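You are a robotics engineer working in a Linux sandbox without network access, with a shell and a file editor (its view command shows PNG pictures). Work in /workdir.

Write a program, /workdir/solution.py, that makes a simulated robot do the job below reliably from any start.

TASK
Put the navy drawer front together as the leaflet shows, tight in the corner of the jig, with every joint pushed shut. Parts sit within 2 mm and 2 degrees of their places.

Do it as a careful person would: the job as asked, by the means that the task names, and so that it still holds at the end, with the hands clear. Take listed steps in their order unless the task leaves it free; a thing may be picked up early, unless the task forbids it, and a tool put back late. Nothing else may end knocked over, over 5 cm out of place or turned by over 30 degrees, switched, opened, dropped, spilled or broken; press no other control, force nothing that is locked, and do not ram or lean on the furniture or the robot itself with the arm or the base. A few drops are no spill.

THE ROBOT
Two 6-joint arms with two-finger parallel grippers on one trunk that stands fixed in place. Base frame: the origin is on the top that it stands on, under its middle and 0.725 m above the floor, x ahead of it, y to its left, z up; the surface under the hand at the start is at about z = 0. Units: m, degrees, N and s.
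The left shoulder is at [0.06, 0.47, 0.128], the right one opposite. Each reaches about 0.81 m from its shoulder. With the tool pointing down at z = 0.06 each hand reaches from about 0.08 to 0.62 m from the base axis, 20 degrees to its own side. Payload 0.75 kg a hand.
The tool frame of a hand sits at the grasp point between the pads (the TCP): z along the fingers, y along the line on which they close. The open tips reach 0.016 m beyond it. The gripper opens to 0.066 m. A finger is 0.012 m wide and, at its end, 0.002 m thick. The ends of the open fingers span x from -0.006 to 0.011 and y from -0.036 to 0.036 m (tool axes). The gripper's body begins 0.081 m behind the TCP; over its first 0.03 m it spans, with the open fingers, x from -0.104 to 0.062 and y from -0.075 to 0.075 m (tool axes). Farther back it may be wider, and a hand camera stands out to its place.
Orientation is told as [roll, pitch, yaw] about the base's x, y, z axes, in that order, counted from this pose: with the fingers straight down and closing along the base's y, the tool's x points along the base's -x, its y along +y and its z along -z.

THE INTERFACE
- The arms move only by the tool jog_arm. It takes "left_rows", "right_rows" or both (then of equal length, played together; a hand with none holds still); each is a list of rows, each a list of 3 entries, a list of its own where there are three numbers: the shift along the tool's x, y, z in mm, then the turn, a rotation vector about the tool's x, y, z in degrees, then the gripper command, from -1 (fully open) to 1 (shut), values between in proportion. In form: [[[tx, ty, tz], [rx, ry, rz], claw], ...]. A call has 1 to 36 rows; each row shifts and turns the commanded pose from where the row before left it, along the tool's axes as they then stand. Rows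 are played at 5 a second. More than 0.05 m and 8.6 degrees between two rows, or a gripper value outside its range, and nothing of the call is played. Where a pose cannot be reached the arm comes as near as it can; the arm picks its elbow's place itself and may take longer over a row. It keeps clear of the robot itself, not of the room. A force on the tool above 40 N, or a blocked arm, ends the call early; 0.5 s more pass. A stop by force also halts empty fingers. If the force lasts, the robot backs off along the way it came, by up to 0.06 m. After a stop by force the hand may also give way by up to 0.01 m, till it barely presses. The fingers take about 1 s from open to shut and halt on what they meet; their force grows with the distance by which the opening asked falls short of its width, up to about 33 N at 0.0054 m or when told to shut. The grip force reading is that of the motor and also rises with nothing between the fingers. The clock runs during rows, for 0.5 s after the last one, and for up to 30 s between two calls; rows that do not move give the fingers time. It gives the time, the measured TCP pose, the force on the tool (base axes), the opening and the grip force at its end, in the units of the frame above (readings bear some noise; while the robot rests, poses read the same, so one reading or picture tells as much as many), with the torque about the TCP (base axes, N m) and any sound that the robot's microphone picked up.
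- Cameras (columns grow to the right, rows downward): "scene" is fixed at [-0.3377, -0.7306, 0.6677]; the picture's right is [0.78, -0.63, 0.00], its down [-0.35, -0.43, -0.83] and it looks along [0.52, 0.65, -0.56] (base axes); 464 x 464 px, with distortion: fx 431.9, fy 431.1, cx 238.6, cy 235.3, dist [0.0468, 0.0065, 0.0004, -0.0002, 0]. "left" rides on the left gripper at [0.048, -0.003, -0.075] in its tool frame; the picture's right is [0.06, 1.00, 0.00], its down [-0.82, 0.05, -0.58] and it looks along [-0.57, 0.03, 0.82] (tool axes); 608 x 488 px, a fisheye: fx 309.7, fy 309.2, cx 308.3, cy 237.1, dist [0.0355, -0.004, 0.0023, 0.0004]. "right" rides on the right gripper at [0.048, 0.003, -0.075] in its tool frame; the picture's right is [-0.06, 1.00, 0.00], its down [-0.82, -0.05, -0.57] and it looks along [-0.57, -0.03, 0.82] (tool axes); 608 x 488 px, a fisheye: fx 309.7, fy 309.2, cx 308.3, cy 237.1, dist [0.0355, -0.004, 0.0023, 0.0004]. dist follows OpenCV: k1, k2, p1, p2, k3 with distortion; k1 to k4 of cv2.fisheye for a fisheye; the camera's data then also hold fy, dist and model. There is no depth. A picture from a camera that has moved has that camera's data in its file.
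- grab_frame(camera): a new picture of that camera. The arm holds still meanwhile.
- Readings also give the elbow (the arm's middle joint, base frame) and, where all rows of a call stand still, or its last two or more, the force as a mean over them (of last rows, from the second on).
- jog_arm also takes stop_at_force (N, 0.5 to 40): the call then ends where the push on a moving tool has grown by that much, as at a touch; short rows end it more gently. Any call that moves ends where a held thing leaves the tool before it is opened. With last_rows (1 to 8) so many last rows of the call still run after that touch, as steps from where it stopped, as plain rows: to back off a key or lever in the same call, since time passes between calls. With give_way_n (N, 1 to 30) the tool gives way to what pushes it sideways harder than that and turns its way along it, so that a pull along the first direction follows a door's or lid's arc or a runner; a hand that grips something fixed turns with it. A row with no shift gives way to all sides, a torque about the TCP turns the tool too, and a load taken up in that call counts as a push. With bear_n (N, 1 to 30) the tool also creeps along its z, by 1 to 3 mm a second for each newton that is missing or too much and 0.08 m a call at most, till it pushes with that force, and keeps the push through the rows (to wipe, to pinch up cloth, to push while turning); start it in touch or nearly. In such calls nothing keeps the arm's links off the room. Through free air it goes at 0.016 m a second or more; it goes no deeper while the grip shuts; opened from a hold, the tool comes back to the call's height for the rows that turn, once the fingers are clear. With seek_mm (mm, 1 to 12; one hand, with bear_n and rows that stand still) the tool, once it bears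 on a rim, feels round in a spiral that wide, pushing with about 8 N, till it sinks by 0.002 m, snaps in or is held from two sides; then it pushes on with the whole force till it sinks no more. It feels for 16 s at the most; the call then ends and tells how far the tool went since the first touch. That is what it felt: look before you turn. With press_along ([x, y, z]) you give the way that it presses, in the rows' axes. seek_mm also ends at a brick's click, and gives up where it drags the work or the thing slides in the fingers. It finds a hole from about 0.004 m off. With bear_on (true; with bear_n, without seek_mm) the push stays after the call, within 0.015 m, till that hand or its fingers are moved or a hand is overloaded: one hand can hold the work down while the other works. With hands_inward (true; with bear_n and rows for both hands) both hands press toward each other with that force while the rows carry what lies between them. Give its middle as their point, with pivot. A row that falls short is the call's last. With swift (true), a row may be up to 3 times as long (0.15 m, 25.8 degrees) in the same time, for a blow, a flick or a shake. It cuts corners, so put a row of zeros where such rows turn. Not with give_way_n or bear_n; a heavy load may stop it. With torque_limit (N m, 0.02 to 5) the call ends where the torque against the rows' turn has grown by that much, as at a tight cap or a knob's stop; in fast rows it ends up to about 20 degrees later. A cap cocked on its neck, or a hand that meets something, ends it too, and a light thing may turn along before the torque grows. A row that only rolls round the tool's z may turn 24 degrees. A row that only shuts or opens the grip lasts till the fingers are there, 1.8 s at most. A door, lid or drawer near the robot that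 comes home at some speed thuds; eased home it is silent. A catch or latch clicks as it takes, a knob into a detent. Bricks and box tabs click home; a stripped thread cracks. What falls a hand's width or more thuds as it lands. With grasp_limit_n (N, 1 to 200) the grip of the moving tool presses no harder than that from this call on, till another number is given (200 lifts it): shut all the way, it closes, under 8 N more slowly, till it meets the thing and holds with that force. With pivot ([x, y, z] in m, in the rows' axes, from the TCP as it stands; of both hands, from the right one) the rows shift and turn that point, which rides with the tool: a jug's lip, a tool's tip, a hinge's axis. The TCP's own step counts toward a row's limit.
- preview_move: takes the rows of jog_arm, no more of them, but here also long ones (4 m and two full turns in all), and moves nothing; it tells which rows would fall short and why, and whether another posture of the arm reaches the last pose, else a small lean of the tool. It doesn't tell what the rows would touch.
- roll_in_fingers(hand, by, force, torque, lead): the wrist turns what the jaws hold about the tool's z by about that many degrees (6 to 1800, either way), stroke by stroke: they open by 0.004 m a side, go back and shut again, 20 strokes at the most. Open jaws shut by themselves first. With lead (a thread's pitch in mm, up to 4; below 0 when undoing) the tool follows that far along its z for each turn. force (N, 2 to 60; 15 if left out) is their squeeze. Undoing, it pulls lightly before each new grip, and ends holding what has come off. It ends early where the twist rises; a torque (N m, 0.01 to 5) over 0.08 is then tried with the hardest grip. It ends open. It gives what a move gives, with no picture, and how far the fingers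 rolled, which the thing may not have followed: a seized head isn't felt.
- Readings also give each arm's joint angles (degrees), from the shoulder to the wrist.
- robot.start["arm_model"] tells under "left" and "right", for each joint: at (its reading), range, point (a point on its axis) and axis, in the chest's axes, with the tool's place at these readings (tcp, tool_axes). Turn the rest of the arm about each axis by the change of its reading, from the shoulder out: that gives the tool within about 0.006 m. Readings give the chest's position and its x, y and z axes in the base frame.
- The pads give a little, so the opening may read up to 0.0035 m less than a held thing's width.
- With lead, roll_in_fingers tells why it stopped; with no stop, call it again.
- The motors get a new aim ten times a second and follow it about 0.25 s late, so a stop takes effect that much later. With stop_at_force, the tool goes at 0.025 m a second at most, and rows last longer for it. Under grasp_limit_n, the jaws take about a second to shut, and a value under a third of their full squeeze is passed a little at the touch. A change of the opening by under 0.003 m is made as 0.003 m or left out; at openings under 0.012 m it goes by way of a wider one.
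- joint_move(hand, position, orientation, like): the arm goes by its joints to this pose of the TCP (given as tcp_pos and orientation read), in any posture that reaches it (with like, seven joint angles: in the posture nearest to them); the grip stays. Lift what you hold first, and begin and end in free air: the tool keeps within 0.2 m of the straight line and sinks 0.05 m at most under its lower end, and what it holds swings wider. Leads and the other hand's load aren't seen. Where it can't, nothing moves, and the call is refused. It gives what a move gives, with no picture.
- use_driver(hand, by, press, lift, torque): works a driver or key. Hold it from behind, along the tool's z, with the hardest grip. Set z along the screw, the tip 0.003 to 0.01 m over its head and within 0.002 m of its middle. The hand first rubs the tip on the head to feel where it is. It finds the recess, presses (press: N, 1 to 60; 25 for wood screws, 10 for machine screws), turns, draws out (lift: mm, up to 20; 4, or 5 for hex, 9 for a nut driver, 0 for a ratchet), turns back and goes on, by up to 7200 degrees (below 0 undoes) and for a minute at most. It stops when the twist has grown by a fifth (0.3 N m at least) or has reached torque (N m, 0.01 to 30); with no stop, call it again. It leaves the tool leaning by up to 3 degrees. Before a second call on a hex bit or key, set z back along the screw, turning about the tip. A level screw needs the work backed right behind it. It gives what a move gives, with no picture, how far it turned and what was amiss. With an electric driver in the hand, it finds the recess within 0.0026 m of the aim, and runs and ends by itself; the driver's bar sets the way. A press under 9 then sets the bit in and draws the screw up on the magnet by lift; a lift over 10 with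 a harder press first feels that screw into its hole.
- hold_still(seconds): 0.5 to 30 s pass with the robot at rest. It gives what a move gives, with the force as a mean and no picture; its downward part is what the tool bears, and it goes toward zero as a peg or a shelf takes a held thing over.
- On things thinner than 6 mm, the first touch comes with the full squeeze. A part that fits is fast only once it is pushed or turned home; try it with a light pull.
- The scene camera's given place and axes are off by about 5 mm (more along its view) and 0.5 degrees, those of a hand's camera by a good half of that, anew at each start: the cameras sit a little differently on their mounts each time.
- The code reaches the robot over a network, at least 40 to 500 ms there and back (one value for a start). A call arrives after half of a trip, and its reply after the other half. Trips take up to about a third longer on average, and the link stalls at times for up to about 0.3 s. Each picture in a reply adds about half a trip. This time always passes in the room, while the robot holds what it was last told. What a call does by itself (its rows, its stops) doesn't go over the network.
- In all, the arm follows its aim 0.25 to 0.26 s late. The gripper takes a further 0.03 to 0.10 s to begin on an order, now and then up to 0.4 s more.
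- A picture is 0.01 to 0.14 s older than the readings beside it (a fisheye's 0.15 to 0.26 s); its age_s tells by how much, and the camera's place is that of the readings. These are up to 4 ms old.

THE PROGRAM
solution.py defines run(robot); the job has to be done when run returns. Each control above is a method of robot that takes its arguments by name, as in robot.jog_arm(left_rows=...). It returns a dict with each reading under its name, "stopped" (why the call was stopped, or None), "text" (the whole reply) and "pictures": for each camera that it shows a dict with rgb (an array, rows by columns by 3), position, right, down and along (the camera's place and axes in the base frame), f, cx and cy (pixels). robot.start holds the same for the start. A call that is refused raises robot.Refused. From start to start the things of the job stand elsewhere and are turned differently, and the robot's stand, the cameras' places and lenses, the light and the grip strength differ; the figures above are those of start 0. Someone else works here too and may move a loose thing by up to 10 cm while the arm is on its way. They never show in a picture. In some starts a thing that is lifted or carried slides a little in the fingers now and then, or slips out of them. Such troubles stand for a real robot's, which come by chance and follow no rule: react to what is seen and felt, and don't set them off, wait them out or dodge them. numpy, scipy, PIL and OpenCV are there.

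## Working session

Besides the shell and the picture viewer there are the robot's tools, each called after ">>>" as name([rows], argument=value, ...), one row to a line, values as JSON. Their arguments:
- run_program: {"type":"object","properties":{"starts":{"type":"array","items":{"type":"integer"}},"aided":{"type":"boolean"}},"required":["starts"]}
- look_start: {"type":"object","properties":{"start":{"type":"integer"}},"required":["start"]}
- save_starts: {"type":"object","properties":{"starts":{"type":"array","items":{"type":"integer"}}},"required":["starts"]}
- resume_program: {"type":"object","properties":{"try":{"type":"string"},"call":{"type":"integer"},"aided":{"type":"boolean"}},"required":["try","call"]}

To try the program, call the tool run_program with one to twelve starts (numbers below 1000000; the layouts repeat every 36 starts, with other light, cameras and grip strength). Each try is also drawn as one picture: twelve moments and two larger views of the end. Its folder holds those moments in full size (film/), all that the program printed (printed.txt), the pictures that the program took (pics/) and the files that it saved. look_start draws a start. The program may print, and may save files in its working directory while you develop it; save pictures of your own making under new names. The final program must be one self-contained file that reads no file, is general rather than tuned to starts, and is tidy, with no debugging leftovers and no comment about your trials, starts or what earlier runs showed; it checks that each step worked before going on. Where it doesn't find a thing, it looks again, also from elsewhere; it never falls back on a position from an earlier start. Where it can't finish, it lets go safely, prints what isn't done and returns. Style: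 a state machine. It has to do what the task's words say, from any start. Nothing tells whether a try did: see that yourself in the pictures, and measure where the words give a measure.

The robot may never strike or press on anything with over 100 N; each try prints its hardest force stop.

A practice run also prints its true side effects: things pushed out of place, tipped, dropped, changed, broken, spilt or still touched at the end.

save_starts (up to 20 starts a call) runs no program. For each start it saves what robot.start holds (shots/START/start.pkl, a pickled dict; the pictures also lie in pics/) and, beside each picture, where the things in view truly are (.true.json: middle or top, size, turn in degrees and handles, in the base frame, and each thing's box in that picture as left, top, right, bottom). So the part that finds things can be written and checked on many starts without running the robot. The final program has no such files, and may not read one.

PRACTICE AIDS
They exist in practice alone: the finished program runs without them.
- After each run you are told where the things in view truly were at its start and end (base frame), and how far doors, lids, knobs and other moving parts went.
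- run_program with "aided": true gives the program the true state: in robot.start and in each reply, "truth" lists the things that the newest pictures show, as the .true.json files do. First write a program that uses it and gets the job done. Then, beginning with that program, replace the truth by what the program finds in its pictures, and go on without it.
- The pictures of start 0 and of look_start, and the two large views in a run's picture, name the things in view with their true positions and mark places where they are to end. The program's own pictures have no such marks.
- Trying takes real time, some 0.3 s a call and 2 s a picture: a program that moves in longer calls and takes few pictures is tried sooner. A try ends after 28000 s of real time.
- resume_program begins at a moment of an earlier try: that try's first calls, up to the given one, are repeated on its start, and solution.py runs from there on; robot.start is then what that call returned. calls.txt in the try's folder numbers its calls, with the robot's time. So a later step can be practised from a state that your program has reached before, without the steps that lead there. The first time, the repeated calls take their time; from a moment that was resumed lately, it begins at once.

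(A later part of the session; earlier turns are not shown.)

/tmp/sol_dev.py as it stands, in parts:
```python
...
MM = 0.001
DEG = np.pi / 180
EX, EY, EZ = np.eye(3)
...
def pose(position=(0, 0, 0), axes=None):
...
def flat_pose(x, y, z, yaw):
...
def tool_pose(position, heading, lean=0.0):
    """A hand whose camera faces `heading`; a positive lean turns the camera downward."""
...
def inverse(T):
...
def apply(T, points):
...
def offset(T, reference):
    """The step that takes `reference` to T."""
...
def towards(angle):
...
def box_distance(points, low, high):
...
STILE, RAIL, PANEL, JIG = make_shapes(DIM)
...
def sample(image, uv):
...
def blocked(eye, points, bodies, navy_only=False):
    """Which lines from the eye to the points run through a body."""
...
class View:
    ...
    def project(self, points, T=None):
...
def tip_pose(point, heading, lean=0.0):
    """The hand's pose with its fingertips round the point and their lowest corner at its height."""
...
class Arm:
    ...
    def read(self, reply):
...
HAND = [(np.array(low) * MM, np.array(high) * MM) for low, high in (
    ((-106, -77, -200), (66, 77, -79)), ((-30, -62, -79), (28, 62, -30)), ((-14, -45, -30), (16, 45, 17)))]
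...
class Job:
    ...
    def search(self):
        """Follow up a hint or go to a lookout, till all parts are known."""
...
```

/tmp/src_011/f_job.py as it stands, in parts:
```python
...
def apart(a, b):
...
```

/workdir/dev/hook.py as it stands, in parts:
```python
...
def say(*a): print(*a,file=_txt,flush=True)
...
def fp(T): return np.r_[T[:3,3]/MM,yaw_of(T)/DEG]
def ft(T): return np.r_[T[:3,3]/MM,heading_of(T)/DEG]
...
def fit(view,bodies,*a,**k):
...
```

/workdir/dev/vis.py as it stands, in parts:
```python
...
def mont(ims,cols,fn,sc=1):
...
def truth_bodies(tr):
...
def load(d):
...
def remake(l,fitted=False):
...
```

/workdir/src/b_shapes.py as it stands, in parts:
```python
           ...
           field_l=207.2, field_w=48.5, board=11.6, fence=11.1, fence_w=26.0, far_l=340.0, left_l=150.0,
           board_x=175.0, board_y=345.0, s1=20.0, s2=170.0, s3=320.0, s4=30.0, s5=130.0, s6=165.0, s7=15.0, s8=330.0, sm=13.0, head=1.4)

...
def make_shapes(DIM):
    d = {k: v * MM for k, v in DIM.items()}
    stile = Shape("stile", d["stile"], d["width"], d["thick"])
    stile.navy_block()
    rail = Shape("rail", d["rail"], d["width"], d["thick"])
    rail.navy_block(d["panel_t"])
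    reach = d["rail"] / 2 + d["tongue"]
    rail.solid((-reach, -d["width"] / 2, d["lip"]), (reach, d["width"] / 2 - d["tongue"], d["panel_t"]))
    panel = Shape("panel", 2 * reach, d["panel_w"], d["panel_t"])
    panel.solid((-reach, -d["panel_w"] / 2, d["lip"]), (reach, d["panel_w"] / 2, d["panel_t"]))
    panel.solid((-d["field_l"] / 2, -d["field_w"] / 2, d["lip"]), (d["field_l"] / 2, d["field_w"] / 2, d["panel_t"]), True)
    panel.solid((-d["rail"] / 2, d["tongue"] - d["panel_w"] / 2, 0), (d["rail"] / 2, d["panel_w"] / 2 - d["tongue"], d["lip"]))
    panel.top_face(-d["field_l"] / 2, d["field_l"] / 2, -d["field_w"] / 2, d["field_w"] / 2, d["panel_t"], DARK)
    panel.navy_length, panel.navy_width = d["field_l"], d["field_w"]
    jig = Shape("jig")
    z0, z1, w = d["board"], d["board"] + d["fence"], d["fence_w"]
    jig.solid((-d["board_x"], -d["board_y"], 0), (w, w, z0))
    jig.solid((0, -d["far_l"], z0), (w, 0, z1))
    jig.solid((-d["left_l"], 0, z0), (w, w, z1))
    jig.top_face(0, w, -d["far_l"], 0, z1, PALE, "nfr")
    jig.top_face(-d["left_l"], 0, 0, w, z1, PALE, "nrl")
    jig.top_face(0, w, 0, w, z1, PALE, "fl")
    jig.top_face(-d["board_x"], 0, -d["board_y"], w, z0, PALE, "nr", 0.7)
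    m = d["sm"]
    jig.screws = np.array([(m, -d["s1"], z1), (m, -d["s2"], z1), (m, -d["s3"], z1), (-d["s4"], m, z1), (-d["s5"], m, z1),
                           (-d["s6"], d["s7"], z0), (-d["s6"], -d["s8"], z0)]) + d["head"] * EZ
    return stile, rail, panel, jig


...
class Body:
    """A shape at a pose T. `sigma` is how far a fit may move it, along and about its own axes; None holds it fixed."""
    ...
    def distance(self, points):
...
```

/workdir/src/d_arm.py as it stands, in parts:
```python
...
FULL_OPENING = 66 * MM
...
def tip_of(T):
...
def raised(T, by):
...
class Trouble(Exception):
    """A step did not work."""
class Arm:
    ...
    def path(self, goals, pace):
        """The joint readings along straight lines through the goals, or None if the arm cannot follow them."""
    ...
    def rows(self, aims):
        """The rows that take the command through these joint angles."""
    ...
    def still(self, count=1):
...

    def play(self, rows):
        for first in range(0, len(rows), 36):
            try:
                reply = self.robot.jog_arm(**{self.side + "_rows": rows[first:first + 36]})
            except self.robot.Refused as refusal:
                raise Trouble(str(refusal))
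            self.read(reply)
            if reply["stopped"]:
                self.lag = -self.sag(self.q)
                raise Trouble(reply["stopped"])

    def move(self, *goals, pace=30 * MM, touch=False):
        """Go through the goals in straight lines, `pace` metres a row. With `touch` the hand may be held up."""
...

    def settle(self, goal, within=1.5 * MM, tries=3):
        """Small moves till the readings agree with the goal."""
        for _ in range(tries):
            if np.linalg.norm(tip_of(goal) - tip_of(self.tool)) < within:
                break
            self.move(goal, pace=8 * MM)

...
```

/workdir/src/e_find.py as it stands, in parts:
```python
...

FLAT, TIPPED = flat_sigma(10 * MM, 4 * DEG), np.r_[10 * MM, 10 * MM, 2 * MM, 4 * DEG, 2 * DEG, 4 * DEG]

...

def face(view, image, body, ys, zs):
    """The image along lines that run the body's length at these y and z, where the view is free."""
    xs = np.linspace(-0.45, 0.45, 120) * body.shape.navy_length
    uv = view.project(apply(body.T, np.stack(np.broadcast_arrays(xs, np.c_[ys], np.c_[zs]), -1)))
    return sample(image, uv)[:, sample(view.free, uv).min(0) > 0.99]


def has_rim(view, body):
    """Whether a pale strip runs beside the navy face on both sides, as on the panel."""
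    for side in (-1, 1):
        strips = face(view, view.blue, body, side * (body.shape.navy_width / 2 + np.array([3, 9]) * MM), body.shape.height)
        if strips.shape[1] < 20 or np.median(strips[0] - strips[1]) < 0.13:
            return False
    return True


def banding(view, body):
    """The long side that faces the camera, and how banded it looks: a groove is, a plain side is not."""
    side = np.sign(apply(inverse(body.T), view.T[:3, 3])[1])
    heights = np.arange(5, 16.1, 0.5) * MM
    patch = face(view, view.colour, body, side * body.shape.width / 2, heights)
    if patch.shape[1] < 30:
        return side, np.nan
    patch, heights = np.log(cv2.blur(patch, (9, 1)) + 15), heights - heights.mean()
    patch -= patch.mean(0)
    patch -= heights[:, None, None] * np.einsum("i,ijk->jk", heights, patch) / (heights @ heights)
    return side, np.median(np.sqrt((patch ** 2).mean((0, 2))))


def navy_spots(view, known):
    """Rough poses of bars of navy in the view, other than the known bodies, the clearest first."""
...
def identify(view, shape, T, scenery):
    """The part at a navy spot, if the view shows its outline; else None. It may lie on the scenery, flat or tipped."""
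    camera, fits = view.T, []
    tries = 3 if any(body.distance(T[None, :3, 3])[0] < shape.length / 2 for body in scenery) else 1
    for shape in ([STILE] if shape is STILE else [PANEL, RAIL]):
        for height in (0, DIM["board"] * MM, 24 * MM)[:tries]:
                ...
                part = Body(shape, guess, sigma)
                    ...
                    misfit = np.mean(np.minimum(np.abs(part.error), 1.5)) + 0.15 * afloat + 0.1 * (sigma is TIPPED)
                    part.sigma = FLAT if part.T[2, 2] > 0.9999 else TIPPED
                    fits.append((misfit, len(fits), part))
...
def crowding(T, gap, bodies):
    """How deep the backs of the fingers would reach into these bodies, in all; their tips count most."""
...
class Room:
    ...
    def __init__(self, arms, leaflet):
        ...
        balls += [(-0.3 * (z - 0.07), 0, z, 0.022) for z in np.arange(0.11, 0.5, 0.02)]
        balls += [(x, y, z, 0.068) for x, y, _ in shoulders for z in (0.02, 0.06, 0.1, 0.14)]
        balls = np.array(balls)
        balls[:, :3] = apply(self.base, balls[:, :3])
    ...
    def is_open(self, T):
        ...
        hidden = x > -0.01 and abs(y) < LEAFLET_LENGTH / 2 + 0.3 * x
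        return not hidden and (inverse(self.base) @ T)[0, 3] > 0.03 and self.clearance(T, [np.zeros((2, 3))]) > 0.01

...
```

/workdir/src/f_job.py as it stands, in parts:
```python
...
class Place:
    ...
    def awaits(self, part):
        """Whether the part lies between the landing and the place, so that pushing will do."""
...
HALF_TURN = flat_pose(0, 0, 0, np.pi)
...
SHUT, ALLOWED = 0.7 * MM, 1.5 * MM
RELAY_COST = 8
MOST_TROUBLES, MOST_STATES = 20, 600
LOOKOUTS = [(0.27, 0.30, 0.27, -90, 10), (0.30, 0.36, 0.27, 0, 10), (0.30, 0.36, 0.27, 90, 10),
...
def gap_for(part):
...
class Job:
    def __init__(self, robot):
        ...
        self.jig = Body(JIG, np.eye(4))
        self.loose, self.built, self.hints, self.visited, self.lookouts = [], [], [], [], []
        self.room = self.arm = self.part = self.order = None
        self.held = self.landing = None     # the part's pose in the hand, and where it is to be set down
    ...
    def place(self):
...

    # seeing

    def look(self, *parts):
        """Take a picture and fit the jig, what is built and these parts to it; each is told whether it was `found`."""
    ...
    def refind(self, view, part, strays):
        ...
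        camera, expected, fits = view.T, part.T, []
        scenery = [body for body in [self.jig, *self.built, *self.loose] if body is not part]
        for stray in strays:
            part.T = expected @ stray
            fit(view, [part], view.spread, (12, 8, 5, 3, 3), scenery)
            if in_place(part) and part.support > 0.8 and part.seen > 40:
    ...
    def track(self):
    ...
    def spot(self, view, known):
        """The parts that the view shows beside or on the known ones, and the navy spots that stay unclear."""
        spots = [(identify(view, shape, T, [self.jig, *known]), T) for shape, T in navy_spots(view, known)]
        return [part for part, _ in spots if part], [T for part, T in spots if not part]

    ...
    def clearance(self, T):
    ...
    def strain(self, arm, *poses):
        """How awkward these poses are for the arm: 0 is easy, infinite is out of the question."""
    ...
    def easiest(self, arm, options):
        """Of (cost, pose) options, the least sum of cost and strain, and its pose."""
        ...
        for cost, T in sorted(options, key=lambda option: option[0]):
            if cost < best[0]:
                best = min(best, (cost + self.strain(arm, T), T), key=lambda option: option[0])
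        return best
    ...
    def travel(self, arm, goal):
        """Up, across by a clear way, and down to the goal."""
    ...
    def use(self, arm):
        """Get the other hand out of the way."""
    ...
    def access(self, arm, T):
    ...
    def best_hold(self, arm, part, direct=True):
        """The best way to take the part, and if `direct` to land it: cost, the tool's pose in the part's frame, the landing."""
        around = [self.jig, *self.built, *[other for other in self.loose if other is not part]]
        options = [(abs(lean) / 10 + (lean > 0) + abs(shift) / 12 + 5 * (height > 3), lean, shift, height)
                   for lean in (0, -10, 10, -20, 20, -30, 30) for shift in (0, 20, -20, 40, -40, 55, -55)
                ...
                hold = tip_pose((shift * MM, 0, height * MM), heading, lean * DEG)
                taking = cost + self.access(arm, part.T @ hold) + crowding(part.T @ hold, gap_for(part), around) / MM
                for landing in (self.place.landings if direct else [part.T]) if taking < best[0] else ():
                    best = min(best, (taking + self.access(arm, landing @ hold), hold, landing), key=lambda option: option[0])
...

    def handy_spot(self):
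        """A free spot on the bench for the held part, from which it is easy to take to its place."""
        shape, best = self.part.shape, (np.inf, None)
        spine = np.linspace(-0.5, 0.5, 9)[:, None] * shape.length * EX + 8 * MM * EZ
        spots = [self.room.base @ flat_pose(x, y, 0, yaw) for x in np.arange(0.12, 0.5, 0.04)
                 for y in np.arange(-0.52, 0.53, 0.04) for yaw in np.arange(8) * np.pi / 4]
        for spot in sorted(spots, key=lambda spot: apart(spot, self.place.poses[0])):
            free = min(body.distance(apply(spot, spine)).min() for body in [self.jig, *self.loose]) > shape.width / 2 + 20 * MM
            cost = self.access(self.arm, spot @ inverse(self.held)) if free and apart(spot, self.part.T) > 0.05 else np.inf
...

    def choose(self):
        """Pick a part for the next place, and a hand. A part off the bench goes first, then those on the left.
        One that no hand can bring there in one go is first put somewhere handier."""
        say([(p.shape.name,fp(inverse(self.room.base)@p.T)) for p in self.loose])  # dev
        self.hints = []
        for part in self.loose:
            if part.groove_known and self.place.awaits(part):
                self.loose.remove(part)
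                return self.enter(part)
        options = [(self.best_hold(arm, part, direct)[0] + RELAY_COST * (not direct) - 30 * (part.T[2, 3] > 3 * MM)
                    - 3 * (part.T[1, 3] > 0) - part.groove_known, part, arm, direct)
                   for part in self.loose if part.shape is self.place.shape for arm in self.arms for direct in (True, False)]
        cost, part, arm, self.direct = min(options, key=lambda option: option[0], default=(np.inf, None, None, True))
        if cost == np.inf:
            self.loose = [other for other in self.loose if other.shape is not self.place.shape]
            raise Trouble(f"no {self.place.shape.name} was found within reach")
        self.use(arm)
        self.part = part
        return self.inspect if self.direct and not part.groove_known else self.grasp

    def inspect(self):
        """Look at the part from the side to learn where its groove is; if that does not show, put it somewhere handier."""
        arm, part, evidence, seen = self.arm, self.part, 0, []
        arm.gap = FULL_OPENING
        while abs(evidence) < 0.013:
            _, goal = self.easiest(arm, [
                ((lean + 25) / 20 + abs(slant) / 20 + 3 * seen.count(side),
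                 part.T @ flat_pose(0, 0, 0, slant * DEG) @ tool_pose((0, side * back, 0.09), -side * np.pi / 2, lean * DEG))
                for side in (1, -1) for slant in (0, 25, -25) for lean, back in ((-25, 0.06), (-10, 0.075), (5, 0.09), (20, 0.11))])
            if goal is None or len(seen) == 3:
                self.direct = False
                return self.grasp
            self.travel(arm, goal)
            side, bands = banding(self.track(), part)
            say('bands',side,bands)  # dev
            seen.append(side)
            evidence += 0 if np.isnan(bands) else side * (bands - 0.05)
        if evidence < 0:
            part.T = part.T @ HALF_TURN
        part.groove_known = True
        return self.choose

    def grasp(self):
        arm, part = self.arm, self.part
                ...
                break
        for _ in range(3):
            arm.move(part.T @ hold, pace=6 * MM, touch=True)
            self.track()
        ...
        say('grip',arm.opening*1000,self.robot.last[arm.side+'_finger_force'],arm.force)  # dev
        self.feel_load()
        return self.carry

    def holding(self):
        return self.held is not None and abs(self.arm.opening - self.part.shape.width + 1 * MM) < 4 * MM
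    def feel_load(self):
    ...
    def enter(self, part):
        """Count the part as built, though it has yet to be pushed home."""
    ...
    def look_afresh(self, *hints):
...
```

```bash
cd /workdir
cat > dev/p5.py <<'E'
exec(open('dev/vis.py').read())
import re,itertools
o=pickle.load(open('runs/015_start17/pv.pkl','rb'))
D=[(h,l,285-10*(int(re.search(r'fall short: row (\d+)',r['text'])[1])-3)) for az,h,l,r in o if az==0]
rs=np.arange(0.28,0.08,-0.005)
Ts={(h,l):[inverse(tip_pose(np.array([r,0,0.003]),h*DEG,l*DEG)) for r in rs] for h,l,_ in D}
zs=np.arange(-0.04,0.25,0.02)
dist={k:np.array([np.min([box_distance(apply(T,np.c_[0*zs,0*zs,zs]),*b) for b in HAND],0) for T in v]) for k,v in Ts.items()}
def pred(R): return np.array([1000*rs[np.argmax(np.r_[(dist[h,l]<R).any(1)[:-1],True])] for h,l,_ in D])
y=np.array([d[2] for d in D]);res=[]
for zi,r0,r1,top in itertools.product(range(0,5),np.arange(.07,.16,.005),np.arange(.04,.08,.005),range(8,15)):
    R=np.full(len(zs),-1.);R[3:top]=r1;R[zi]=r0;e=pred(R)-y;res.append((np.sqrt((np.where(e<0,2*e,e)**2).mean()),zs[zi],r0,r1,zs[top-1],R))
res.sort(key=lambda r:r[0])
for r in res[:4]: print(np.round(r[:5],3).tolist())
print((pred(res[0][5])-y).reshape(-1,5))
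E
OMP_NUM_THREADS=1 python3 dev/p5.py
```

```text
[15.991, -0.04, 0.13, 0.05, 0.2]
[15.991, -0.04, 0.13, 0.05, 0.22]
[16.058, -0.04, 0.13, 0.055, 0.2]
[16.058, -0.04, 0.13, 0.055, 0.22]
[[  5. -20.   5.  15.  20.]
 [ 10.  -0.  -5.  10.  20.]
 [-10.  -0.  -0.  -0. -10.]
 [ 10.   5.  -0.  20.  45.]
 [ 15.  10.  10.  20.   0.]
 [ 10.  -0.  -5.  -0.  20.]
 [-10.  -0.  -0. -10. -10.]]
```

```bash
cd /workdir && python3 - <<'E'
def sub(fn,old,new,cnt=1):
    s=open(fn).read();assert s.count(old)==cnt,(fn,old[:60],s.count(old));open(fn,'w').write(s.replace(old,new))
def between(fn,a,b,new):
    s=open(fn).read();i=s.index(a);j=s.index(b,i);open(fn,'w').write(s[:i]+new+s[j:])
B,D,F,J='src/b_shapes.py','src/d_arm.py','src/e_find.py','src/f_job.py'
sub(B,'board_y=345.0, ','board_y=345.0, margin=30.0, ')
sub(B,'-d["board_y"], 0), (w, w, z0))','-d["board_y"], 0), (d["margin"], d["margin"], z0))')
sub(F,'''        balls += [(x, y, z, 0.068) for x, y, _ in shoulders for z in (0.02, 0.06, 0.1, 0.14)]
''','''        balls += [(x, y, z, 0.055 if z > 0 else 0.13) for x, y, _ in shoulders for z in (-0.04, *np.arange(0.04, 0.21, 0.02))]
''')
sub(F,'self.clearance(T, [np.zeros((2, 3))]) > 0.01','self.clearance(T, [np.zeros((2, 3))]) > -0.015')
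sub(F,'np.r_[10 * MM, 10 * MM, 2 * MM, 4 * DEG, 2 * DEG, 4 * DEG]','np.r_[10 * MM, 10 * MM, 3 * MM, 4 * DEG, 2 * DEG, 4 * DEG]')
sub(F,'part.sigma = FLAT if part.T[2, 2] > 0.9999 else TIPPED','part.sigma = FLAT if part.T[2, 2] > 0.9999 and afloat < 0.2 else TIPPED')
between(F,'def face(','def has_rim(','''def lengthwise(body, ys, zs):
    """Points on lines that run the body's length at these y and z."""
    xs = np.linspace(-0.45, 0.45, 120) * body.shape.navy_length
    return apply(body.T, np.stack(np.broadcast_arrays(xs, np.c_[ys], np.c_[zs]), -1))


def face(view, image, body, ys, zs, scenery=()):
    """The image along such lines, where the view is free."""
    points = lengthwise(body, ys, zs)
    uv = view.project(points)
    return sample(image, uv)[:, (sample(view.free, uv).min(0) > 0.99) & ~blocked(view.T[:3, 3], points[0] - 2 * MM * EZ, scenery)]


''')
sub(F,'def banding(view, body):','def banding(view, body, scenery):')
sub(F,'side * body.shape.width / 2, heights)','side * body.shape.width / 2, heights, scenery)')
sub(D,'''    def play(self, rows):''','''    def play(self, rows, **options):''')
sub(D,'rows[first:first + 36]})','rows[first:first + 36]}, **options)')
sub(D,'''    def settle(self''','''    def wipe(self, goal, newtons):
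        """Bear down on what the fingertips touch, and keep that push on the way to the goal."""
        steps = self.path([goal], 4 * MM)
        if steps is None:
            raise Trouble(f"the {self.side} hand cannot reach its goal")
        self.play(self.still(8) + self.rows([self.q, *steps]) + self.still(2), bear_n=newtons)

    def settle(self''')

sub(J,'RELAY_COST = 8\n','RELAY_COST, DRAG_COST = 8, 10\n')
sub(J,'''        self.loose, self.built, self.hints, self.visited, self.lookouts = [], [], [], [], []
''','''        self.loose, self.built = [], []
        self.hints, self.visited, self.lookouts = [], [], []
        self.misgrips = []                  # the hand's poses in the grasps that failed since the last good one
''')
sub(J,'''    # seeing
''','''    def around(self, part):
        return [body for body in [self.jig, *self.built, *self.loose] if body is not part]

    # seeing
''')
sub(J,'''        scenery = [body for body in [self.jig, *self.built, *self.loose] if body is not part]
''','')
sub(J,'fit(view, [part], view.spread, (12, 8, 5, 3, 3), scenery)','fit(view, [part], view.spread, (12, 8, 5, 3, 3), self.around(part))')
between(J,'        spots = [(identify(view, shape, T','        return [part for part, _ in spots','''        def scenery(T):
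            return [self.jig, *self.built] + [old for old in self.loose if apart(old.T, T) > 0.08 or abs(old.T[:3, 1] @ T[:3, 0]) > 0.35]
        spots = [(identify(view, shape, T, scenery(T)), T) for shape, T in navy_spots(view, known)]
''')
sub(J,'''        around = [self.jig, *self.built, *[other for other in self.loose if other is not part]]
''','')
sub(J,'''                taking = cost + self.access(arm, part.T @ hold) + crowding(part.T @ hold, gap_for(part), around) / MM
''','''                T = part.T @ hold
                tried = sum(np.exp(-np.sum((offset(T, other) / ([30 * MM] * 3 + [20 * DEG] * 3)) ** 2)) for other in self.misgrips)
                taking = cost + self.access(arm, T) + crowding(T, gap_for(part), self.around(part)) / MM + 6 * tried
''')
sub(J,'''    def handy_spot(self):''','''    def elbow_room(self, part, T):
        """How far from other things the part's sides and ends would be at T."""
        spine = np.linspace(-0.5, 0.5, 9)[:, None] * (part.shape.length - part.shape.width + 20 * MM) * EX + 8 * MM * EZ
        return min(body.distance(apply(T, spine)).min() for body in self.around(part)) - part.shape.width / 2

    def touches(self, part):
        """Options for setting both fingertips on the part's face, with their costs."""
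        return [(abs(lean) / 15 + abs(turn) / 30, part.T @ tip_pose(part.shape.height * EZ, (side + turn) * DEG, lean * DEG))
                for side in (90, -90) for turn in (0, 25, -25) for lean in (0, 15, -15)]

    def handy_spot(self):''')
sub(J,'''        spine = np.linspace(-0.5, 0.5, 9)[:, None] * shape.length * EX + 8 * MM * EZ
''','')
between(J,'            free = min(body.distance(apply(spot, spine))','            if cost < best[0]:\n                onward','''            free = self.elbow_room(self.part, spot) > 25 * MM and apart(spot, self.part.T) > 0.05
            cost = self.access(self.arm, spot @ inverse(self.held)) if free else np.inf
''')
between(J,'    def choose(self):','    def grasp(self):','''    def choose(self):
        """Pick a part for the next place, a hand and a way. A part off the bench goes first, then those on the left.

        One that no hand can bring there in one go is first put somewhere handier; one that is hard to grip is dragged."""
        say([(p.shape.name,fp(inverse(self.room.base)@p.T)) for p in self.loose])  # dev
        self.hints, options = [], []
        for part in [part for part in self.loose if part.shape is self.place.shape]:
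            if part.groove_known and self.place.awaits(part):
                self.loose.remove(part)
                return self.enter(part)
            favour = 30 * (part.T[2, 3] > 3 * MM) + 3 * (part.T[1, 3] > 0) + part.groove_known
            for arm in self.arms:
                ways = [(self.best_hold(arm, part)[0], self.grasp if part.groove_known else self.inspect),
                        (self.best_hold(arm, part, False)[0] + RELAY_COST, self.relay)]
                if part.T[2, 2] > 0.999:
                    ways.append((self.easiest(arm, self.touches(part))[0] + DRAG_COST - 3 * len(self.misgrips), self.drag))
                options += [(cost - favour, part, arm, state) for cost, state in ways]
        say('options',[(round(c,1),a.side[0],s.__name__) for c,_,a,s in options if c<np.inf])  # dev
        cost, part, arm, state = min(options, key=lambda option: option[0], default=(np.inf, None, None, None))
        if cost == np.inf:
            self.loose = [other for other in self.loose if other.shape is not self.place.shape]
            raise Trouble(f"no {self.place.shape.name} was found within reach")
        self.use(arm)
        self.part, self.direct = part, True
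        return state

    def inspect(self):
        """Look at the part from the side to learn where its groove is; if that does not show, put it somewhere handier."""
        arm, part, evidence, seen = self.arm, self.part, 0, []
        arm.gap = FULL_OPENING
        options = []
        for side, slant in ((side, slant) for side in (1, -1) for slant in (0, 25, -25)):
            foot = lengthwise(part, side * part.shape.width / 2, 3 * MM)[0]
            for lean, back in ((-25, 0.06), (-10, 0.075), (5, 0.09), (20, 0.11)):
                T = part.T @ flat_pose(0, 0, 0, slant * DEG) @ tool_pose((0, side * back, 0.09), -side * np.pi / 2, lean * DEG)
                hidden = blocked((T @ arm.mount)[:3, 3], foot, self.around(part)).mean()
                options.append(((lean + 25) / 20 + abs(slant) / 20 + 8 * hidden, T, side))
        while abs(evidence) < 0.013:
            _, goal = self.easiest(arm, [(cost + 3 * seen.count(side), T) for cost, T, side in options])
            if goal is None or len(seen) == 3:
                return self.relay
            self.travel(arm, goal)
            view = self.look(part)
            if part.support < 0.4:
                raise Trouble("the part is not where it was")
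            side, bands = banding(view, part, self.around(part))
            say('bands',side,bands,part.found)  # dev
            seen.append(side)
            evidence += side * (bands - 0.05) if part.found and not np.isnan(bands) else 0
        if evidence < 0:
            part.T = part.T @ HALF_TURN
        part.groove_known = True
        return self.choose

    def drag(self):
        """Draw the part into the open, with the fingertips on its face."""
        arm, part = self.arm, self.part
        start = self.easiest(arm, self.touches(part))[1]
        arm.gap = FULL_OPENING
        self.travel(arm, raised(start, 0.05))
        self.track()
        self.loose.remove(part)
        now, best = min(self.elbow_room(part, part.T), 10 * MM), (np.inf, None)
        for way in (0.06 * towards(angle) for angle in np.arange(12) * np.pi / 6):
            moved = Body(part.shape, pose(way) @ part.T)
            if all(self.elbow_room(part, pose(share * way) @ part.T) > now - 1 * MM for share in (0.2, 0.6, 1)):
                cost = self.strain(arm, pose(way / 2) @ start, pose(way) @ start) - 50 * min(self.elbow_room(part, moved.T), 0.04)
                best = min(best, (cost + self.best_hold(arm, moved, False)[0], way), key=lambda option: option[0])
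        if best[1] is None:
            self.misgrips = []
            raise Trouble("there is no room to drag the part")
        start = self.easiest(arm, self.touches(part))[1]
        say('drag',best,ft(start))  # dev
        arm.move(raised(start, 10 * MM), pace=10 * MM)
        arm.settle(raised(start, 10 * MM))
        arm.move(start, pace=4 * MM, touch=True)
        say(' on',(tip_of(arm.tool)-tip_of(start))/MM,arm.force)  # dev
        arm.wipe(pose(best[1]) @ arm.tool, 8)
        say(' wiped',(tip_of(arm.tool)-tip_of(start))/MM,arm.force)  # dev
        arm.move(raised(arm.tool, 0.05), pace=10 * MM)
        self.look_afresh(pose(best[1]) @ part.T)
        self.part, self.misgrips = None, []
        return self.search

    def relay(self):
        self.direct = False
        return self.grasp

''')
sub(J,'''        for _ in range(3):
            arm.move(part.T @ hold, pace=6 * MM, touch=True)''','''        self.misgrips.append(part.T @ hold)
        for _ in range(3):
            arm.move(part.T @ hold, pace=6 * MM, touch=True)''')
sub(J,'''        self.feel_load()
        return self.carry
''','''        self.feel_load()
        self.misgrips = []
        return self.carry
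''')
E
python3 dev/build.py dev/hook.py
```

```text
1726 lines
```

>>> run_program(starts=[17,0,30,31], aided=true)

```text
start 17: the program ran to its end; ended at 904 s after 488 calls; force stops 0; side effects: none; picture: runs/016_start17/film.png
truly, at the start (base frame, m): short stile middle [0.209, -0.469, 0.01], turned -95.0 degrees; short stile middle [0.387, 0.268, 0.01], turned 155.0 degrees; long rail middle [0.454, 0.428, 0.01], turned -20.0 degrees; long rail middle [0.335, -0.264, 0.01], turned -5.0 degrees; center panel middle [0.413, -0.367, 0.006], turned -2.0 degrees; leaflet middle [0.62, -0.062, 0.133], turned -84.0 degrees
truly, at the end (base frame, m): short stile middle [0.34, -0.144, 0.022], turned 180.0 degrees; short stile middle [0.34, 0.116, 0.022], turned -180.0 degrees; long rail middle [0.386, -0.01, 0.022], turned 90.0 degrees; long rail middle [0.296, -0.01, 0.022], turned -90.0 degrees; center panel middle [0.341, -0.01, 0.018], turned 90.0 degrees
Not done: the right stile is not pushed home

start 0: the program ran to its end; ended at 798 s after 369 calls; force stops 0; side effects: none; picture: runs/016_start0/film.png
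truly, at the start (base frame, m): short stile middle [0.281, -0.433, 0.01], turned -18.0 degrees; short stile middle [0.151, 0.254, 0.01], turned 6.0 degrees; long rail middle [0.37, 0.357, 0.01], turned 4.0 degrees; long rail middle [0.208, -0.205, 0.01], turned 2.0 degrees; center panel middle [0.147, -0.282, 0.006], turned 0.0 degrees; leaflet middle [0.463, -0.041, 0.133], turned -82.0 degrees
truly, at the end (base frame, m): short stile middle [0.19, -0.086, 0.022], turned 0.0 degrees; short stile middle [0.189, 0.166, 0.022], turned 180.0 degrees; long rail middle [0.235, 0.04, 0.022], turned 90.0 degrees; long rail middle [0.145, 0.04, 0.022], turned -90.0 degrees; center panel middle [0.19, 0.04, 0.018], turned 90.0 degrees
The drawer front is together in the corner of the jig.

start 30: the program ran to its end; ended at 667 s after 371 calls; force stops 0; side effects: none; picture: runs/016_start30/film.png
truly, at the start (base frame, m): short stile middle [0.235, -0.519, 0.01], turned -122.0 degrees; short stile middle [0.402, 0.235, 0.01], turned -157.0 degrees; long rail middle [0.252, 0.352, 0.01], turned 176.0 degrees; long rail middle [0.336, -0.258, 0.01], turned -4.0 degrees; center panel middle [0.279, -0.367, 0.006], turned -2.0 degrees; leaflet middle [0.629, -0.111, 0.133], turned -86.0 degrees
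truly, at the end (base frame, m): short stile middle [0.34, -0.136, 0.022], turned 0.0 degrees; short stile middle [0.34, 0.116, 0.022], turned -180.0 degrees; long rail middle [0.386, -0.01, 0.022], turned 90.0 degrees; long rail middle [0.295, -0.01, 0.022], turned -90.0 degrees; center panel middle [0.341, -0.009, 0.018], turned -90.0 degrees
The drawer front is together in the corner of the jig.

start 31: the program ran to its end; ended at 757 s after 406 calls; force stops 0; side effects: none; picture: runs/016_start31/film.png
truly, at the start (base frame, m): short stile middle [0.194, -0.403, 0.01], turned -84.0 degrees; short stile middle [0.278, 0.346, 0.01], turned 2.0 degrees; long rail middle [0.249, 0.502, 0.01], turned -41.0 degrees; long rail middle [0.179, -0.109, 0.01], turned -71.0 degrees; center panel middle [0.521, -0.276, 0.006], turned -61.0 degrees; leaflet middle [0.635, 0.067, 0.133], turned -86.0 degrees
truly, at the end (base frame, m): short stile middle [0.34, -0.044, 0.022], turned 180.0 degrees; short stile middle [0.34, 0.216, 0.022], turned -180.0 degrees; long rail middle [0.386, 0.09, 0.022], turned 90.0 degrees; long rail middle [0.295, 0.09, 0.022], turned -90.0 degrees; center panel middle [0.341, 0.091, 0.018], turned -90.0 degrees
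Not done: the right stile is not pushed home
```

```bash
cd /workdir && for s in 17 31; do echo S$s; tac runs/016_start$s/log.txt | awk '/TROUBLE|options|bands|drag|wiped| on |TEXT|^hold|hint|inspect|handy/{print; n++} n>=16{exit}' | tac | cut -c1-220; done; echo S0;  grep -E 'TROUBLE|options|bands|drag|wiped| on |TEXT|^hold|hint|handy|^down|^hover' runs/016_start0/log.txt | cut -c1-200 | head -30; echo S30; grep -E 'TROUBLE|drag|handy' runs/016_start30/log.txt; cat runs/01[2346]*/log.txt | grep '^bands' | awk '{printf "%.3f\n",$3}' | sort -n | tr '\n' ' '
```

```text
S17
  TEXT 349 ["right hand out of reach, approached as far as the arm can: row 2 (row 2: the arm would meet the robot's body; short by 0.007 m and 0.0 degrees)"]
  TEXT 351 ["right hand out of reach, approached as far as the arm can: row 2 (row 2: the arm would meet the robot's body; short by 0.004 m and 0.0 degrees)"]
  TEXT 353 ["right hand out of reach, approached as far as the arm can: row 1 (row 1: the arm would meet the robot's body; short by 0.006 m and 0.0 degrees)"]
TROUBLE 358 the fingers did not get down beside the part
hint [ 221.8 -467.7    0.    86.2]
options [(np.float64(7.8), 'r', 'inspect'), (np.float64(19.1), 'r', 'relay'), (np.float64(7.1), 'r', 'drag')]
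== 362 drag
drag (np.float64(-2.0), array([0.1, 0. , 0. ])) [-198.  -610.5   37.7   -4.8]
 on [-0.1  0.4 -0.8] [1.4 0.8 2. ]
 wiped [52.3  0.5 -2.6] [-10.    1.   13.6]
hint [ 280.  -467.3    0.    86.2]
options [(np.float64(0.0), 'r', 'inspect'), (np.float64(8.0), 'r', 'relay'), (np.float64(10.0), 'r', 'drag')]
== 370 inspect
bands -1.0 0.03125194 True
options [(np.float64(-1.0), 'r', 'grasp'), (np.float64(7.0), 'r', 'relay'), (np.float64(9.0), 'r', 'drag')]
hold True 0.0 [ 3.7  0.  21.8 -0. ] 0.0
S31
options [(np.float64(-3.9), 'l', 'grasp'), (np.float64(4.1), 'l', 'relay'), (np.float64(6.0), 'l', 'drag'), (np.float64(1.1), 'l', 'inspect'), (np.float64(9.2), 'l', 'relay'), (np.float64(12.0), 'l', 'drag'), (np.float64
hold True 0.1 [ 3.7  0.  21.8 -0. ] 0.0
options [(np.float64(1.0), 'r', 'grasp'), (np.float64(7.0), 'r', 'relay'), (np.float64(9.8), 'r', 'drag')]
hold True 2.0 [-2.7  0.  21.6 -0. ] 20.0
options [(np.float64(2.1), 'l', 'inspect'), (np.float64(9.2), 'l', 'relay'), (np.float64(12.0), 'l', 'drag'), (np.float64(1.0), 'r', 'inspect'), (np.float64(8.0), 'r', 'relay'), (np.float64(10.0), 'r', 'drag')]
== 200 inspect
bands 1.0 0.018881895 True
options [(np.float64(0.1), 'l', 'grasp'), (np.float64(8.2), 'l', 'relay'), (np.float64(11.0), 'l', 'drag'), (np.float64(0.0), 'r', 'grasp'), (np.float64(7.0), 'r', 'relay'), (np.float64(9.0), 'r', 'drag')]
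hold True 1.0 [ -0.5   0.   23.  180. ] -10.0
options [(np.float64(5.4), 'r', 'inspect'), (np.float64(14.3), 'r', 'relay'), (np.float64(10.8), 'r', 'drag')]
== 275 inspect
bands -1.0 0.04962903 True
bands -1.0 0.040539555 True
bands -1.0 0.046784356 True
options [(np.float64(4.5), 'r', 'grasp'), (np.float64(13.4), 'r', 'relay'), (np.float64(9.7), 'r', 'drag')]
hold True 5.5 [58.7  0.  21.8 -0. ] 0.0
S0
hint [152.3 251.2   0.    4.2]
hint [ 214.4 -202.2    0.     0.2]
options [(np.float64(-1.5), 'l', 'inspect'), (np.float64(6.5), 'l', 'relay'), (np.float64(7.0), 'l', 'drag'), (np.float64(8.0), 'r', 'relay'), (np.float64(10.0), 'r', 'drag')]
bands 1.0 0.15636262 True
options [(np.float64(-2.5), 'l', 'grasp'), (np.float64(5.5), 'l', 'relay'), (np.float64(6.0), 'l', 'drag'), (np.float64(8.0), 'r', 'relay'), (np.float64(10.0), 'r', 'drag')]
hold True 1.5 [ 3.7  0.  21.8 -0. ] 0.0
hover [ 0.7  0.9 22.8]
down [ 0.6 -1.1  4.1] [-0.7  5.9 22.1]
down [ 0.9 -0.4  3.2] [-1.5  7.9 17.8]
down [ 1.  -0.4  3.1] [-0.7  6.1 19.8]
options [(np.float64(0.0), 'r', 'inspect'), (np.float64(8.0), 'r', 'relay'), (np.float64(10.0), 'r', 'drag'), (np.float64(-2.5), 'l', 'inspect'), (np.float64(5.0), 'l', 'relay'), (np.float64(7.0), 'l'
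bands 1.0 0.12308517 True
options [(np.float64(0.0), 'r', 'inspect'), (np.float64(8.0), 'r', 'relay'), (np.float64(10.0), 'r', 'drag'), (np.float64(-3.5), 'l', 'grasp'), (np.float64(4.0), 'l', 'relay'), (np.float64(6.0), 'l', 
hold True 0.5 [ -3.7   0.   21.8 180. ] 0.0
hover [-0.3 -0.4 22.8]
down [ 0.1 -0.6  0.1] [1.5 0.5 2.1]
options [(np.float64(-1.0), 'r', 'grasp'), (np.float64(7.0), 'r', 'relay'), (np.float64(9.0), 'r', 'drag')]
hold True 0.0 [ 3.7  0.  19.8 -0. ] 0.0
hover [ 0.8 -0.6 16.4]
down [ 2.2 -0.6  0.1] [2.  0.8 2.5]
options [(np.float64(0.3), 'r', 'inspect'), (np.float64(8.0), 'r', 'relay'), (np.float64(10.0), 'r', 'drag')]
bands -1.0 0.016592965 True
options [(np.float64(-0.7), 'r', 'grasp'), (np.float64(7.0), 'r', 'relay'), (np.float64(9.0), 'r', 'drag')]
hold True 0.3 [ -3.7   0.   21.8 180. ] 0.0
hover [ 0.7 -0.9 23. ]
down [ 0.1 -0.4 -0.2] [1.6 0.7 3.4]
options [(np.float64(0.0), 'r', 'inspect'), (np.float64(8.0), 'r', 'relay'), (np.float64(10.0), 'r', 'drag')]
bands 1.0 0.018336132 True
options [(np.float64(-1.0), 'r', 'grasp'), (np.float64(7.0), 'r', 'relay'), (np.float64(9.0), 'r', 'drag')]
hold True 0.0 [ 3.7  0.  21.8 -0. ] 0.0
S30
options [(np.float64(9.1), 'r', 'relay'), (np.float64(10.0), 'r', 'drag'), (np.float64(-3.0), 'l', 'inspect'), (np.float64(5.0), 'l', 'relay'), (np.float64(7.0), 'l', 'drag')]
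options [(np.float64(9.1), 'r', 'relay'), (np.float64(10.0), 'r', 'drag'), (np.float64(-4.0), 'l', 'grasp'), (np.float64(4.0), 'l', 'relay'), (np.float64(6.0), 'l', 'drag')]
options [(np.float64(0.0), 'r', 'inspect'), (np.float64(8.0), 'r', 'relay'), (np.float64(10.0), 'r', 'drag'), (np.float64(-1.9), 'l', 'inspect'), (np.float64(5.0), 'l', 'relay'), (np.float64(7.0), 'l', 'drag')]
options [(np.float64(0.0), 'r', 'inspect'), (np.float64(8.0), 'r', 'relay'), (np.float64(10.0), 'r', 'drag'), (np.float64(-2.9), 'l', 'grasp'), (np.float64(4.0), 'l', 'relay'), (np.float64(6.0), 'l', 'drag')]
TROUBLE 91 stopped in row 6 (left hand): the held thing left the tool; the commanded pose is now the measured one
options [(np.float64(-1.9), 'l', 'inspect'), (np.float64(5.0), 'l', 'relay'), (np.float64(7.0), 'l', 'drag'), (np.float64(0.0), 'r', 'inspect'), (np.float64(8.0), 'r', 'relay'), (np.float64(10.0), 'r', 'drag')]
options [(np.float64(-2.9), 'l', 'grasp'), (np.float64(4.0), 'l', 'relay'), (np.float64(6.0), 'l', 'drag'), (np.float64(0.0), 'r', 'inspect'), (np.float64(8.0), 'r', 'relay'), (np.float64(10.0), 'r', 'drag')]
options [(np.float64(-1.0), 'r', 'grasp'), (np.float64(7.0), 'r', 'relay'), (np.float64(9.0), 'r', 'drag')]
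TROUBLE 173 stopped in row 7 (right hand): the held thing left the tool; the commanded pose is now the measured one
options [(np.float64(-1.0), 'r', 'grasp'), (np.float64(7.0), 'r', 'relay'), (np.float64(9.0), 'r', 'drag')]
options [(np.float64(0.0), 'r', 'inspect'), (np.float64(8.0), 'r', 'relay'), (np.float64(10.0), 'r', 'drag')]
options [(np.float64(-1.0), 'r', 'grasp'), (np.float64(7.0), 'r', 'relay'), (np.float64(9.0), 'r', 'drag')]
options [(np.float64(0.6), 'r', 'inspect'), (np.float64(9.1), 'r', 'relay'), (np.float64(10.0), 'r', 'drag')]
options [(np.float64(-0.6), 'r', 'grasp'), (np.float64(7.8), 'r', 'relay'), (np.float64(9.0), 'r', 'drag')]
0.009 0.014 0.015 0.015 0.015 0.016 0.016 0.016 0.016 0.016 0.016 0.016 0.016 0.016 0.016 0.016 0.017 0.017 0.017 0.017 0.017 0.017 0.017 0.017 0.017 0.017 0.017 0.018 0.018 0.018 0.018 0.018 0.018 0.018 0.018 0.018 0.018 0.018 0.018 0.018 0.018 0.018 0.019 0.019 0.019 0.019 0.019 0.019 0.019 0.019 0.019 0.019 0.019 0.019 0.019 0.020 0.020 0.021 0.025 0.028 0.030 0.030 0.030 0.031 0.032 0.032 0.032 0.034 0.034 0.034 0.034 0.036 0.036 0.036 0.036 0.036 0.036 0.037 0.038 0.038 0.038 0.038 0.039 0.040 0.040 0.040 0.040 0.041 0.041 0.042 0.042 0.044 0.045 0.045 0.045 0.047 0.048 0.048 0.048 0.050 0.053 0.065 0.066 0.088 0.093 0.095 0.100 0.101 0.103 0.103 0.105 0.106 0.108 0.109 0.110 0.110 0.113 0.114 0.116 0.118 0.120 0.123 0.123 0.126 0.130 0.130 0.132 0.136 0.136 0.137 0.139 0.145 0.147 0.151 0.151 0.151 0.151 0.153 0.153 0.156 0.157 0.160 0.161 0.163 0.166 0.166 0.171 0.171 0.171 0.173 0.177 0.179 0.179 0.182 0.186 0.188 0.188 0.190 0.191 0.192 0.193 0.195 0.198 0.203 0.205 0.206 0.234 
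```

```bash
cd /workdir
cat > dev/g1.py <<'E'
exec(open('dev/vis.py').read())
import re,os
SHP={x.name:x for x in(STILE,RAIL,PANEL,JIG)}
OUT=[]
for d in sorted(glob.glob('runs/01[2346]_start*')):
    LOG,st=load(d);fr={l['side']:l['frame'] for l in LOG[:14]}
    given=np.array([(0.06,0.47,0),(0.06,-0.47,0)]);found=np.array([apply(fr[s],g) for s,g in zip(('left','right'),given)])
    v=found[0]-found[1];B=flat_pose(0,0,0,np.arctan2(-v[0],v[1]));B[:2,3]=(found.mean(0)-apply(B,given.mean(0)))[:2]
    calls=[];lines=open(d+'/log.txt').read().split('== ')
    for a,b in zip(lines[1:],lines[2:]):
        if a.split()[1]=='inspect': calls.append((int(a.split()[0]),int(b.split()[0])))
    for l in LOG:
        if any(a<l['call']<=b for a,b in calls) and l['fits']:
            f=l['fits'][-1];nm,t0,T,sg,rows,sup=f['bodies'][-1]
            if nm=='jig' or sg is None or sup<0.6: continue
            tb=[t for t in truth_bodies(l['truth']) if t.shape.name==nm and apart(B@t.T,T)<0.04]
            if not tb: continue
            v=remake(l);v.T=f['T'];b=Body(SHP[nm],T)
            eye=apply(inverse(T),v.T[:3,3]);side=np.sign(eye[1])
            groove=side*((B@tb[0].T)[:3,1]@T[:3,1])>0
            bands=banding(v,b,[Body(JIG,np.eye(4))])[1]
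            zs=np.arange(24,-5,-0.5)*MM
            pts=lengthwise(b,side*b.shape.width/2,zs);uv=v.project(pts)
            OUT.append(dict(run=d[5:],call=l['call'],name=nm,groove=groove,bands=bands,eye=eye,strip=sample(v.rgb.astype(np.float32),uv),free=sample(v.free,uv).min(0)>0.99,wood=v.wood,ppm=np.linalg.norm(uv[10,60]-uv[48,60])/19,l={k:x for k,x in l.items() if k in('picture','jpg','mount','opening','expected','doubt')},camT=f['T'],T=T))
pickle.dump(OUT,open('dev/sides.pkl','wb'))
for g in (0,1): print(g,np.sort([o['bands'] for o in OUT if o['groove']==g]).round(3).tolist())
E
OMP_NUM_THREADS=1 python3 dev/g1.py; cat > dev/g2.py <<'E'
exec(open('dev/vis.py').read())
O=[o for o in pickle.load(open('dev/sides.pkl','rb')) if not np.isnan(o['bands'])]
G=sorted([o for o in O if o['groove']],key=lambda o:o['bands']);P=sorted([o for o in O if not o['groove']],key=lambda o:-o['bands'])
def tile(o):
    im=cv2.resize(np.clip(255*(o['strip']/110)**0.6,0,255).astype(np.uint8),(380,116))
    cv2.putText(im,f"{'G' if o['groove'] else 'P'} {o['run'].replace('start','')} {o['call']} {o['bands']:.3f} {np.degrees(np.arctan2(o['eye'][2],abs(o['eye'][1])-.0245)):.0f}d {o['ppm']:.1f}",(2,12),0,0.45,(255,0,0),1);return im
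mont([tile(o) for o in G[:6]+G[16:26]+G[-4:]+P[:8]+P[-4:]],4,'v/a.png')
E
OMP_NUM_THREADS=1 python3 dev/g2.py
```

```text
0 [0.008999999612569809, 0.014000000432133675, 0.014999999664723873, 0.014999999664723873, 0.014999999664723873, 0.01600000075995922, 0.01600000075995922, 0.01600000075995922, 0.01600000075995922, 0.01600000075995922, 0.01600000075995922, 0.01600000075995922, 0.01600000075995922, 0.01600000075995922, 0.01600000075995922, 0.01600000075995922, 0.017000000923871994, 0.017000000923871994, 0.017000000923871994, 0.017000000923871994, 0.017000000923871994, 0.017000000923871994, 0.017000000923871994, 0.017000000923871994, 0.017000000923871994, 0.017000000923871994, 0.017000000923871994, 0.017999999225139618, 0.017999999225139618, 0.017999999225139618, 0.017999999225139618, 0.017999999225139618, 0.017999999225139618, 0.017999999225139618, 0.017999999225139618, 0.017999999225139618, 0.017999999225139618, 0.017999999225139618, 0.017999999225139618, 0.017999999225139618, 0.017999999225139618, 0.017999999225139618, 0.01899999938905239, 0.01899999938905239, 0.01899999938905239, 0.01899999938905239, 0.01899999938905239, 0.01899999938905239, 0.01899999938905239, 0.01899999938905239, 0.01899999938905239, 0.01899999938905239, 0.01899999938905239, 0.01899999938905239, 0.01899999938905239, 0.019999999552965164, 0.019999999552965164, 0.020999999716877937, 0.02500000037252903]
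1 [0.02800000086426735, 0.029999999329447746, 0.029999999329447746, 0.029999999329447746, 0.03099999949336052, 0.03200000151991844, 0.03200000151991844, 0.03200000151991844, 0.03400000184774399, 0.03400000184774399, 0.03400000184774399, 0.03400000184774399, 0.035999998450279236, 0.035999998450279236, 0.035999998450279236, 0.035999998450279236, 0.035999998450279236, 0.035999998450279236, 0.03700000047683716, 0.03799999877810478, 0.03799999877810478, 0.03799999877810478, 0.03799999877810478, 0.039000000804662704, 0.03999999910593033, 0.03999999910593033, 0.03999999910593033, 0.03999999910593033, 0.04100000113248825, 0.04100000113248825, 0.041999999433755875, 0.041999999433755875, 0.04399999976158142, 0.04500000178813934, 0.04500000178813934, 0.04500000178813934, 0.04699999839067459, 0.04800000041723251, 0.04800000041723251, 0.04800000041723251, 0.05000000074505806, 0.05299999937415123, 0.06499999761581421, 0.06599999964237213, 0.08799999952316284, 0.09300000220537186, 0.0949999988079071, 0.10000000149011612, 0.10100000351667404, 0.10300000011920929, 0.10300000011920929, 0.10499999672174454, 0.10599999874830246, 0.1080000028014183, 0.10899999737739563, 0.10999999940395355, 0.10999999940395355, 0.11299999803304672, 0.11400000005960464, 0.11599999666213989, 0.11800000071525574, 0.11999999731779099, 0.12300000339746475, 0.12300000339746475, 0.12600000202655792, 0.12999999523162842, 0.12999999523162842, 0.13199999928474426, 0.13600000739097595, 0.13600000739097595, 0.13699999451637268, 0.13899999856948853, 0.14499999582767487, 0.1469999998807907, 0.1509999930858612, 0.1509999930858612, 0.1509999930858612, 0.1509999930858612, 0.15299999713897705, 0.15299999713897705, 0.15600000321865082, 0.15700000524520874, 0.1599999964237213, 0.16099999845027924, 0.16300000250339508, 0.16599999368190765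, 0.16599999368190765, 0.17100000381469727, 0.17100000381469727, 0.17100000381469727, 0.17299999296665192, 0.1770000010728836, 0.17900000512599945, 0.17900000512599945, 0.18199999630451202, 0.1860000044107437, 0.18799999356269836, 0.18799999356269836, 0.1899999976158142, 0.19099999964237213, 0.19200000166893005, 0.19300000369548798, 0.19499999284744263, 0.1979999989271164, 0.2029999941587448, 0.20499999821186066, 0.20600000023841858, 0.23399999737739563]
```

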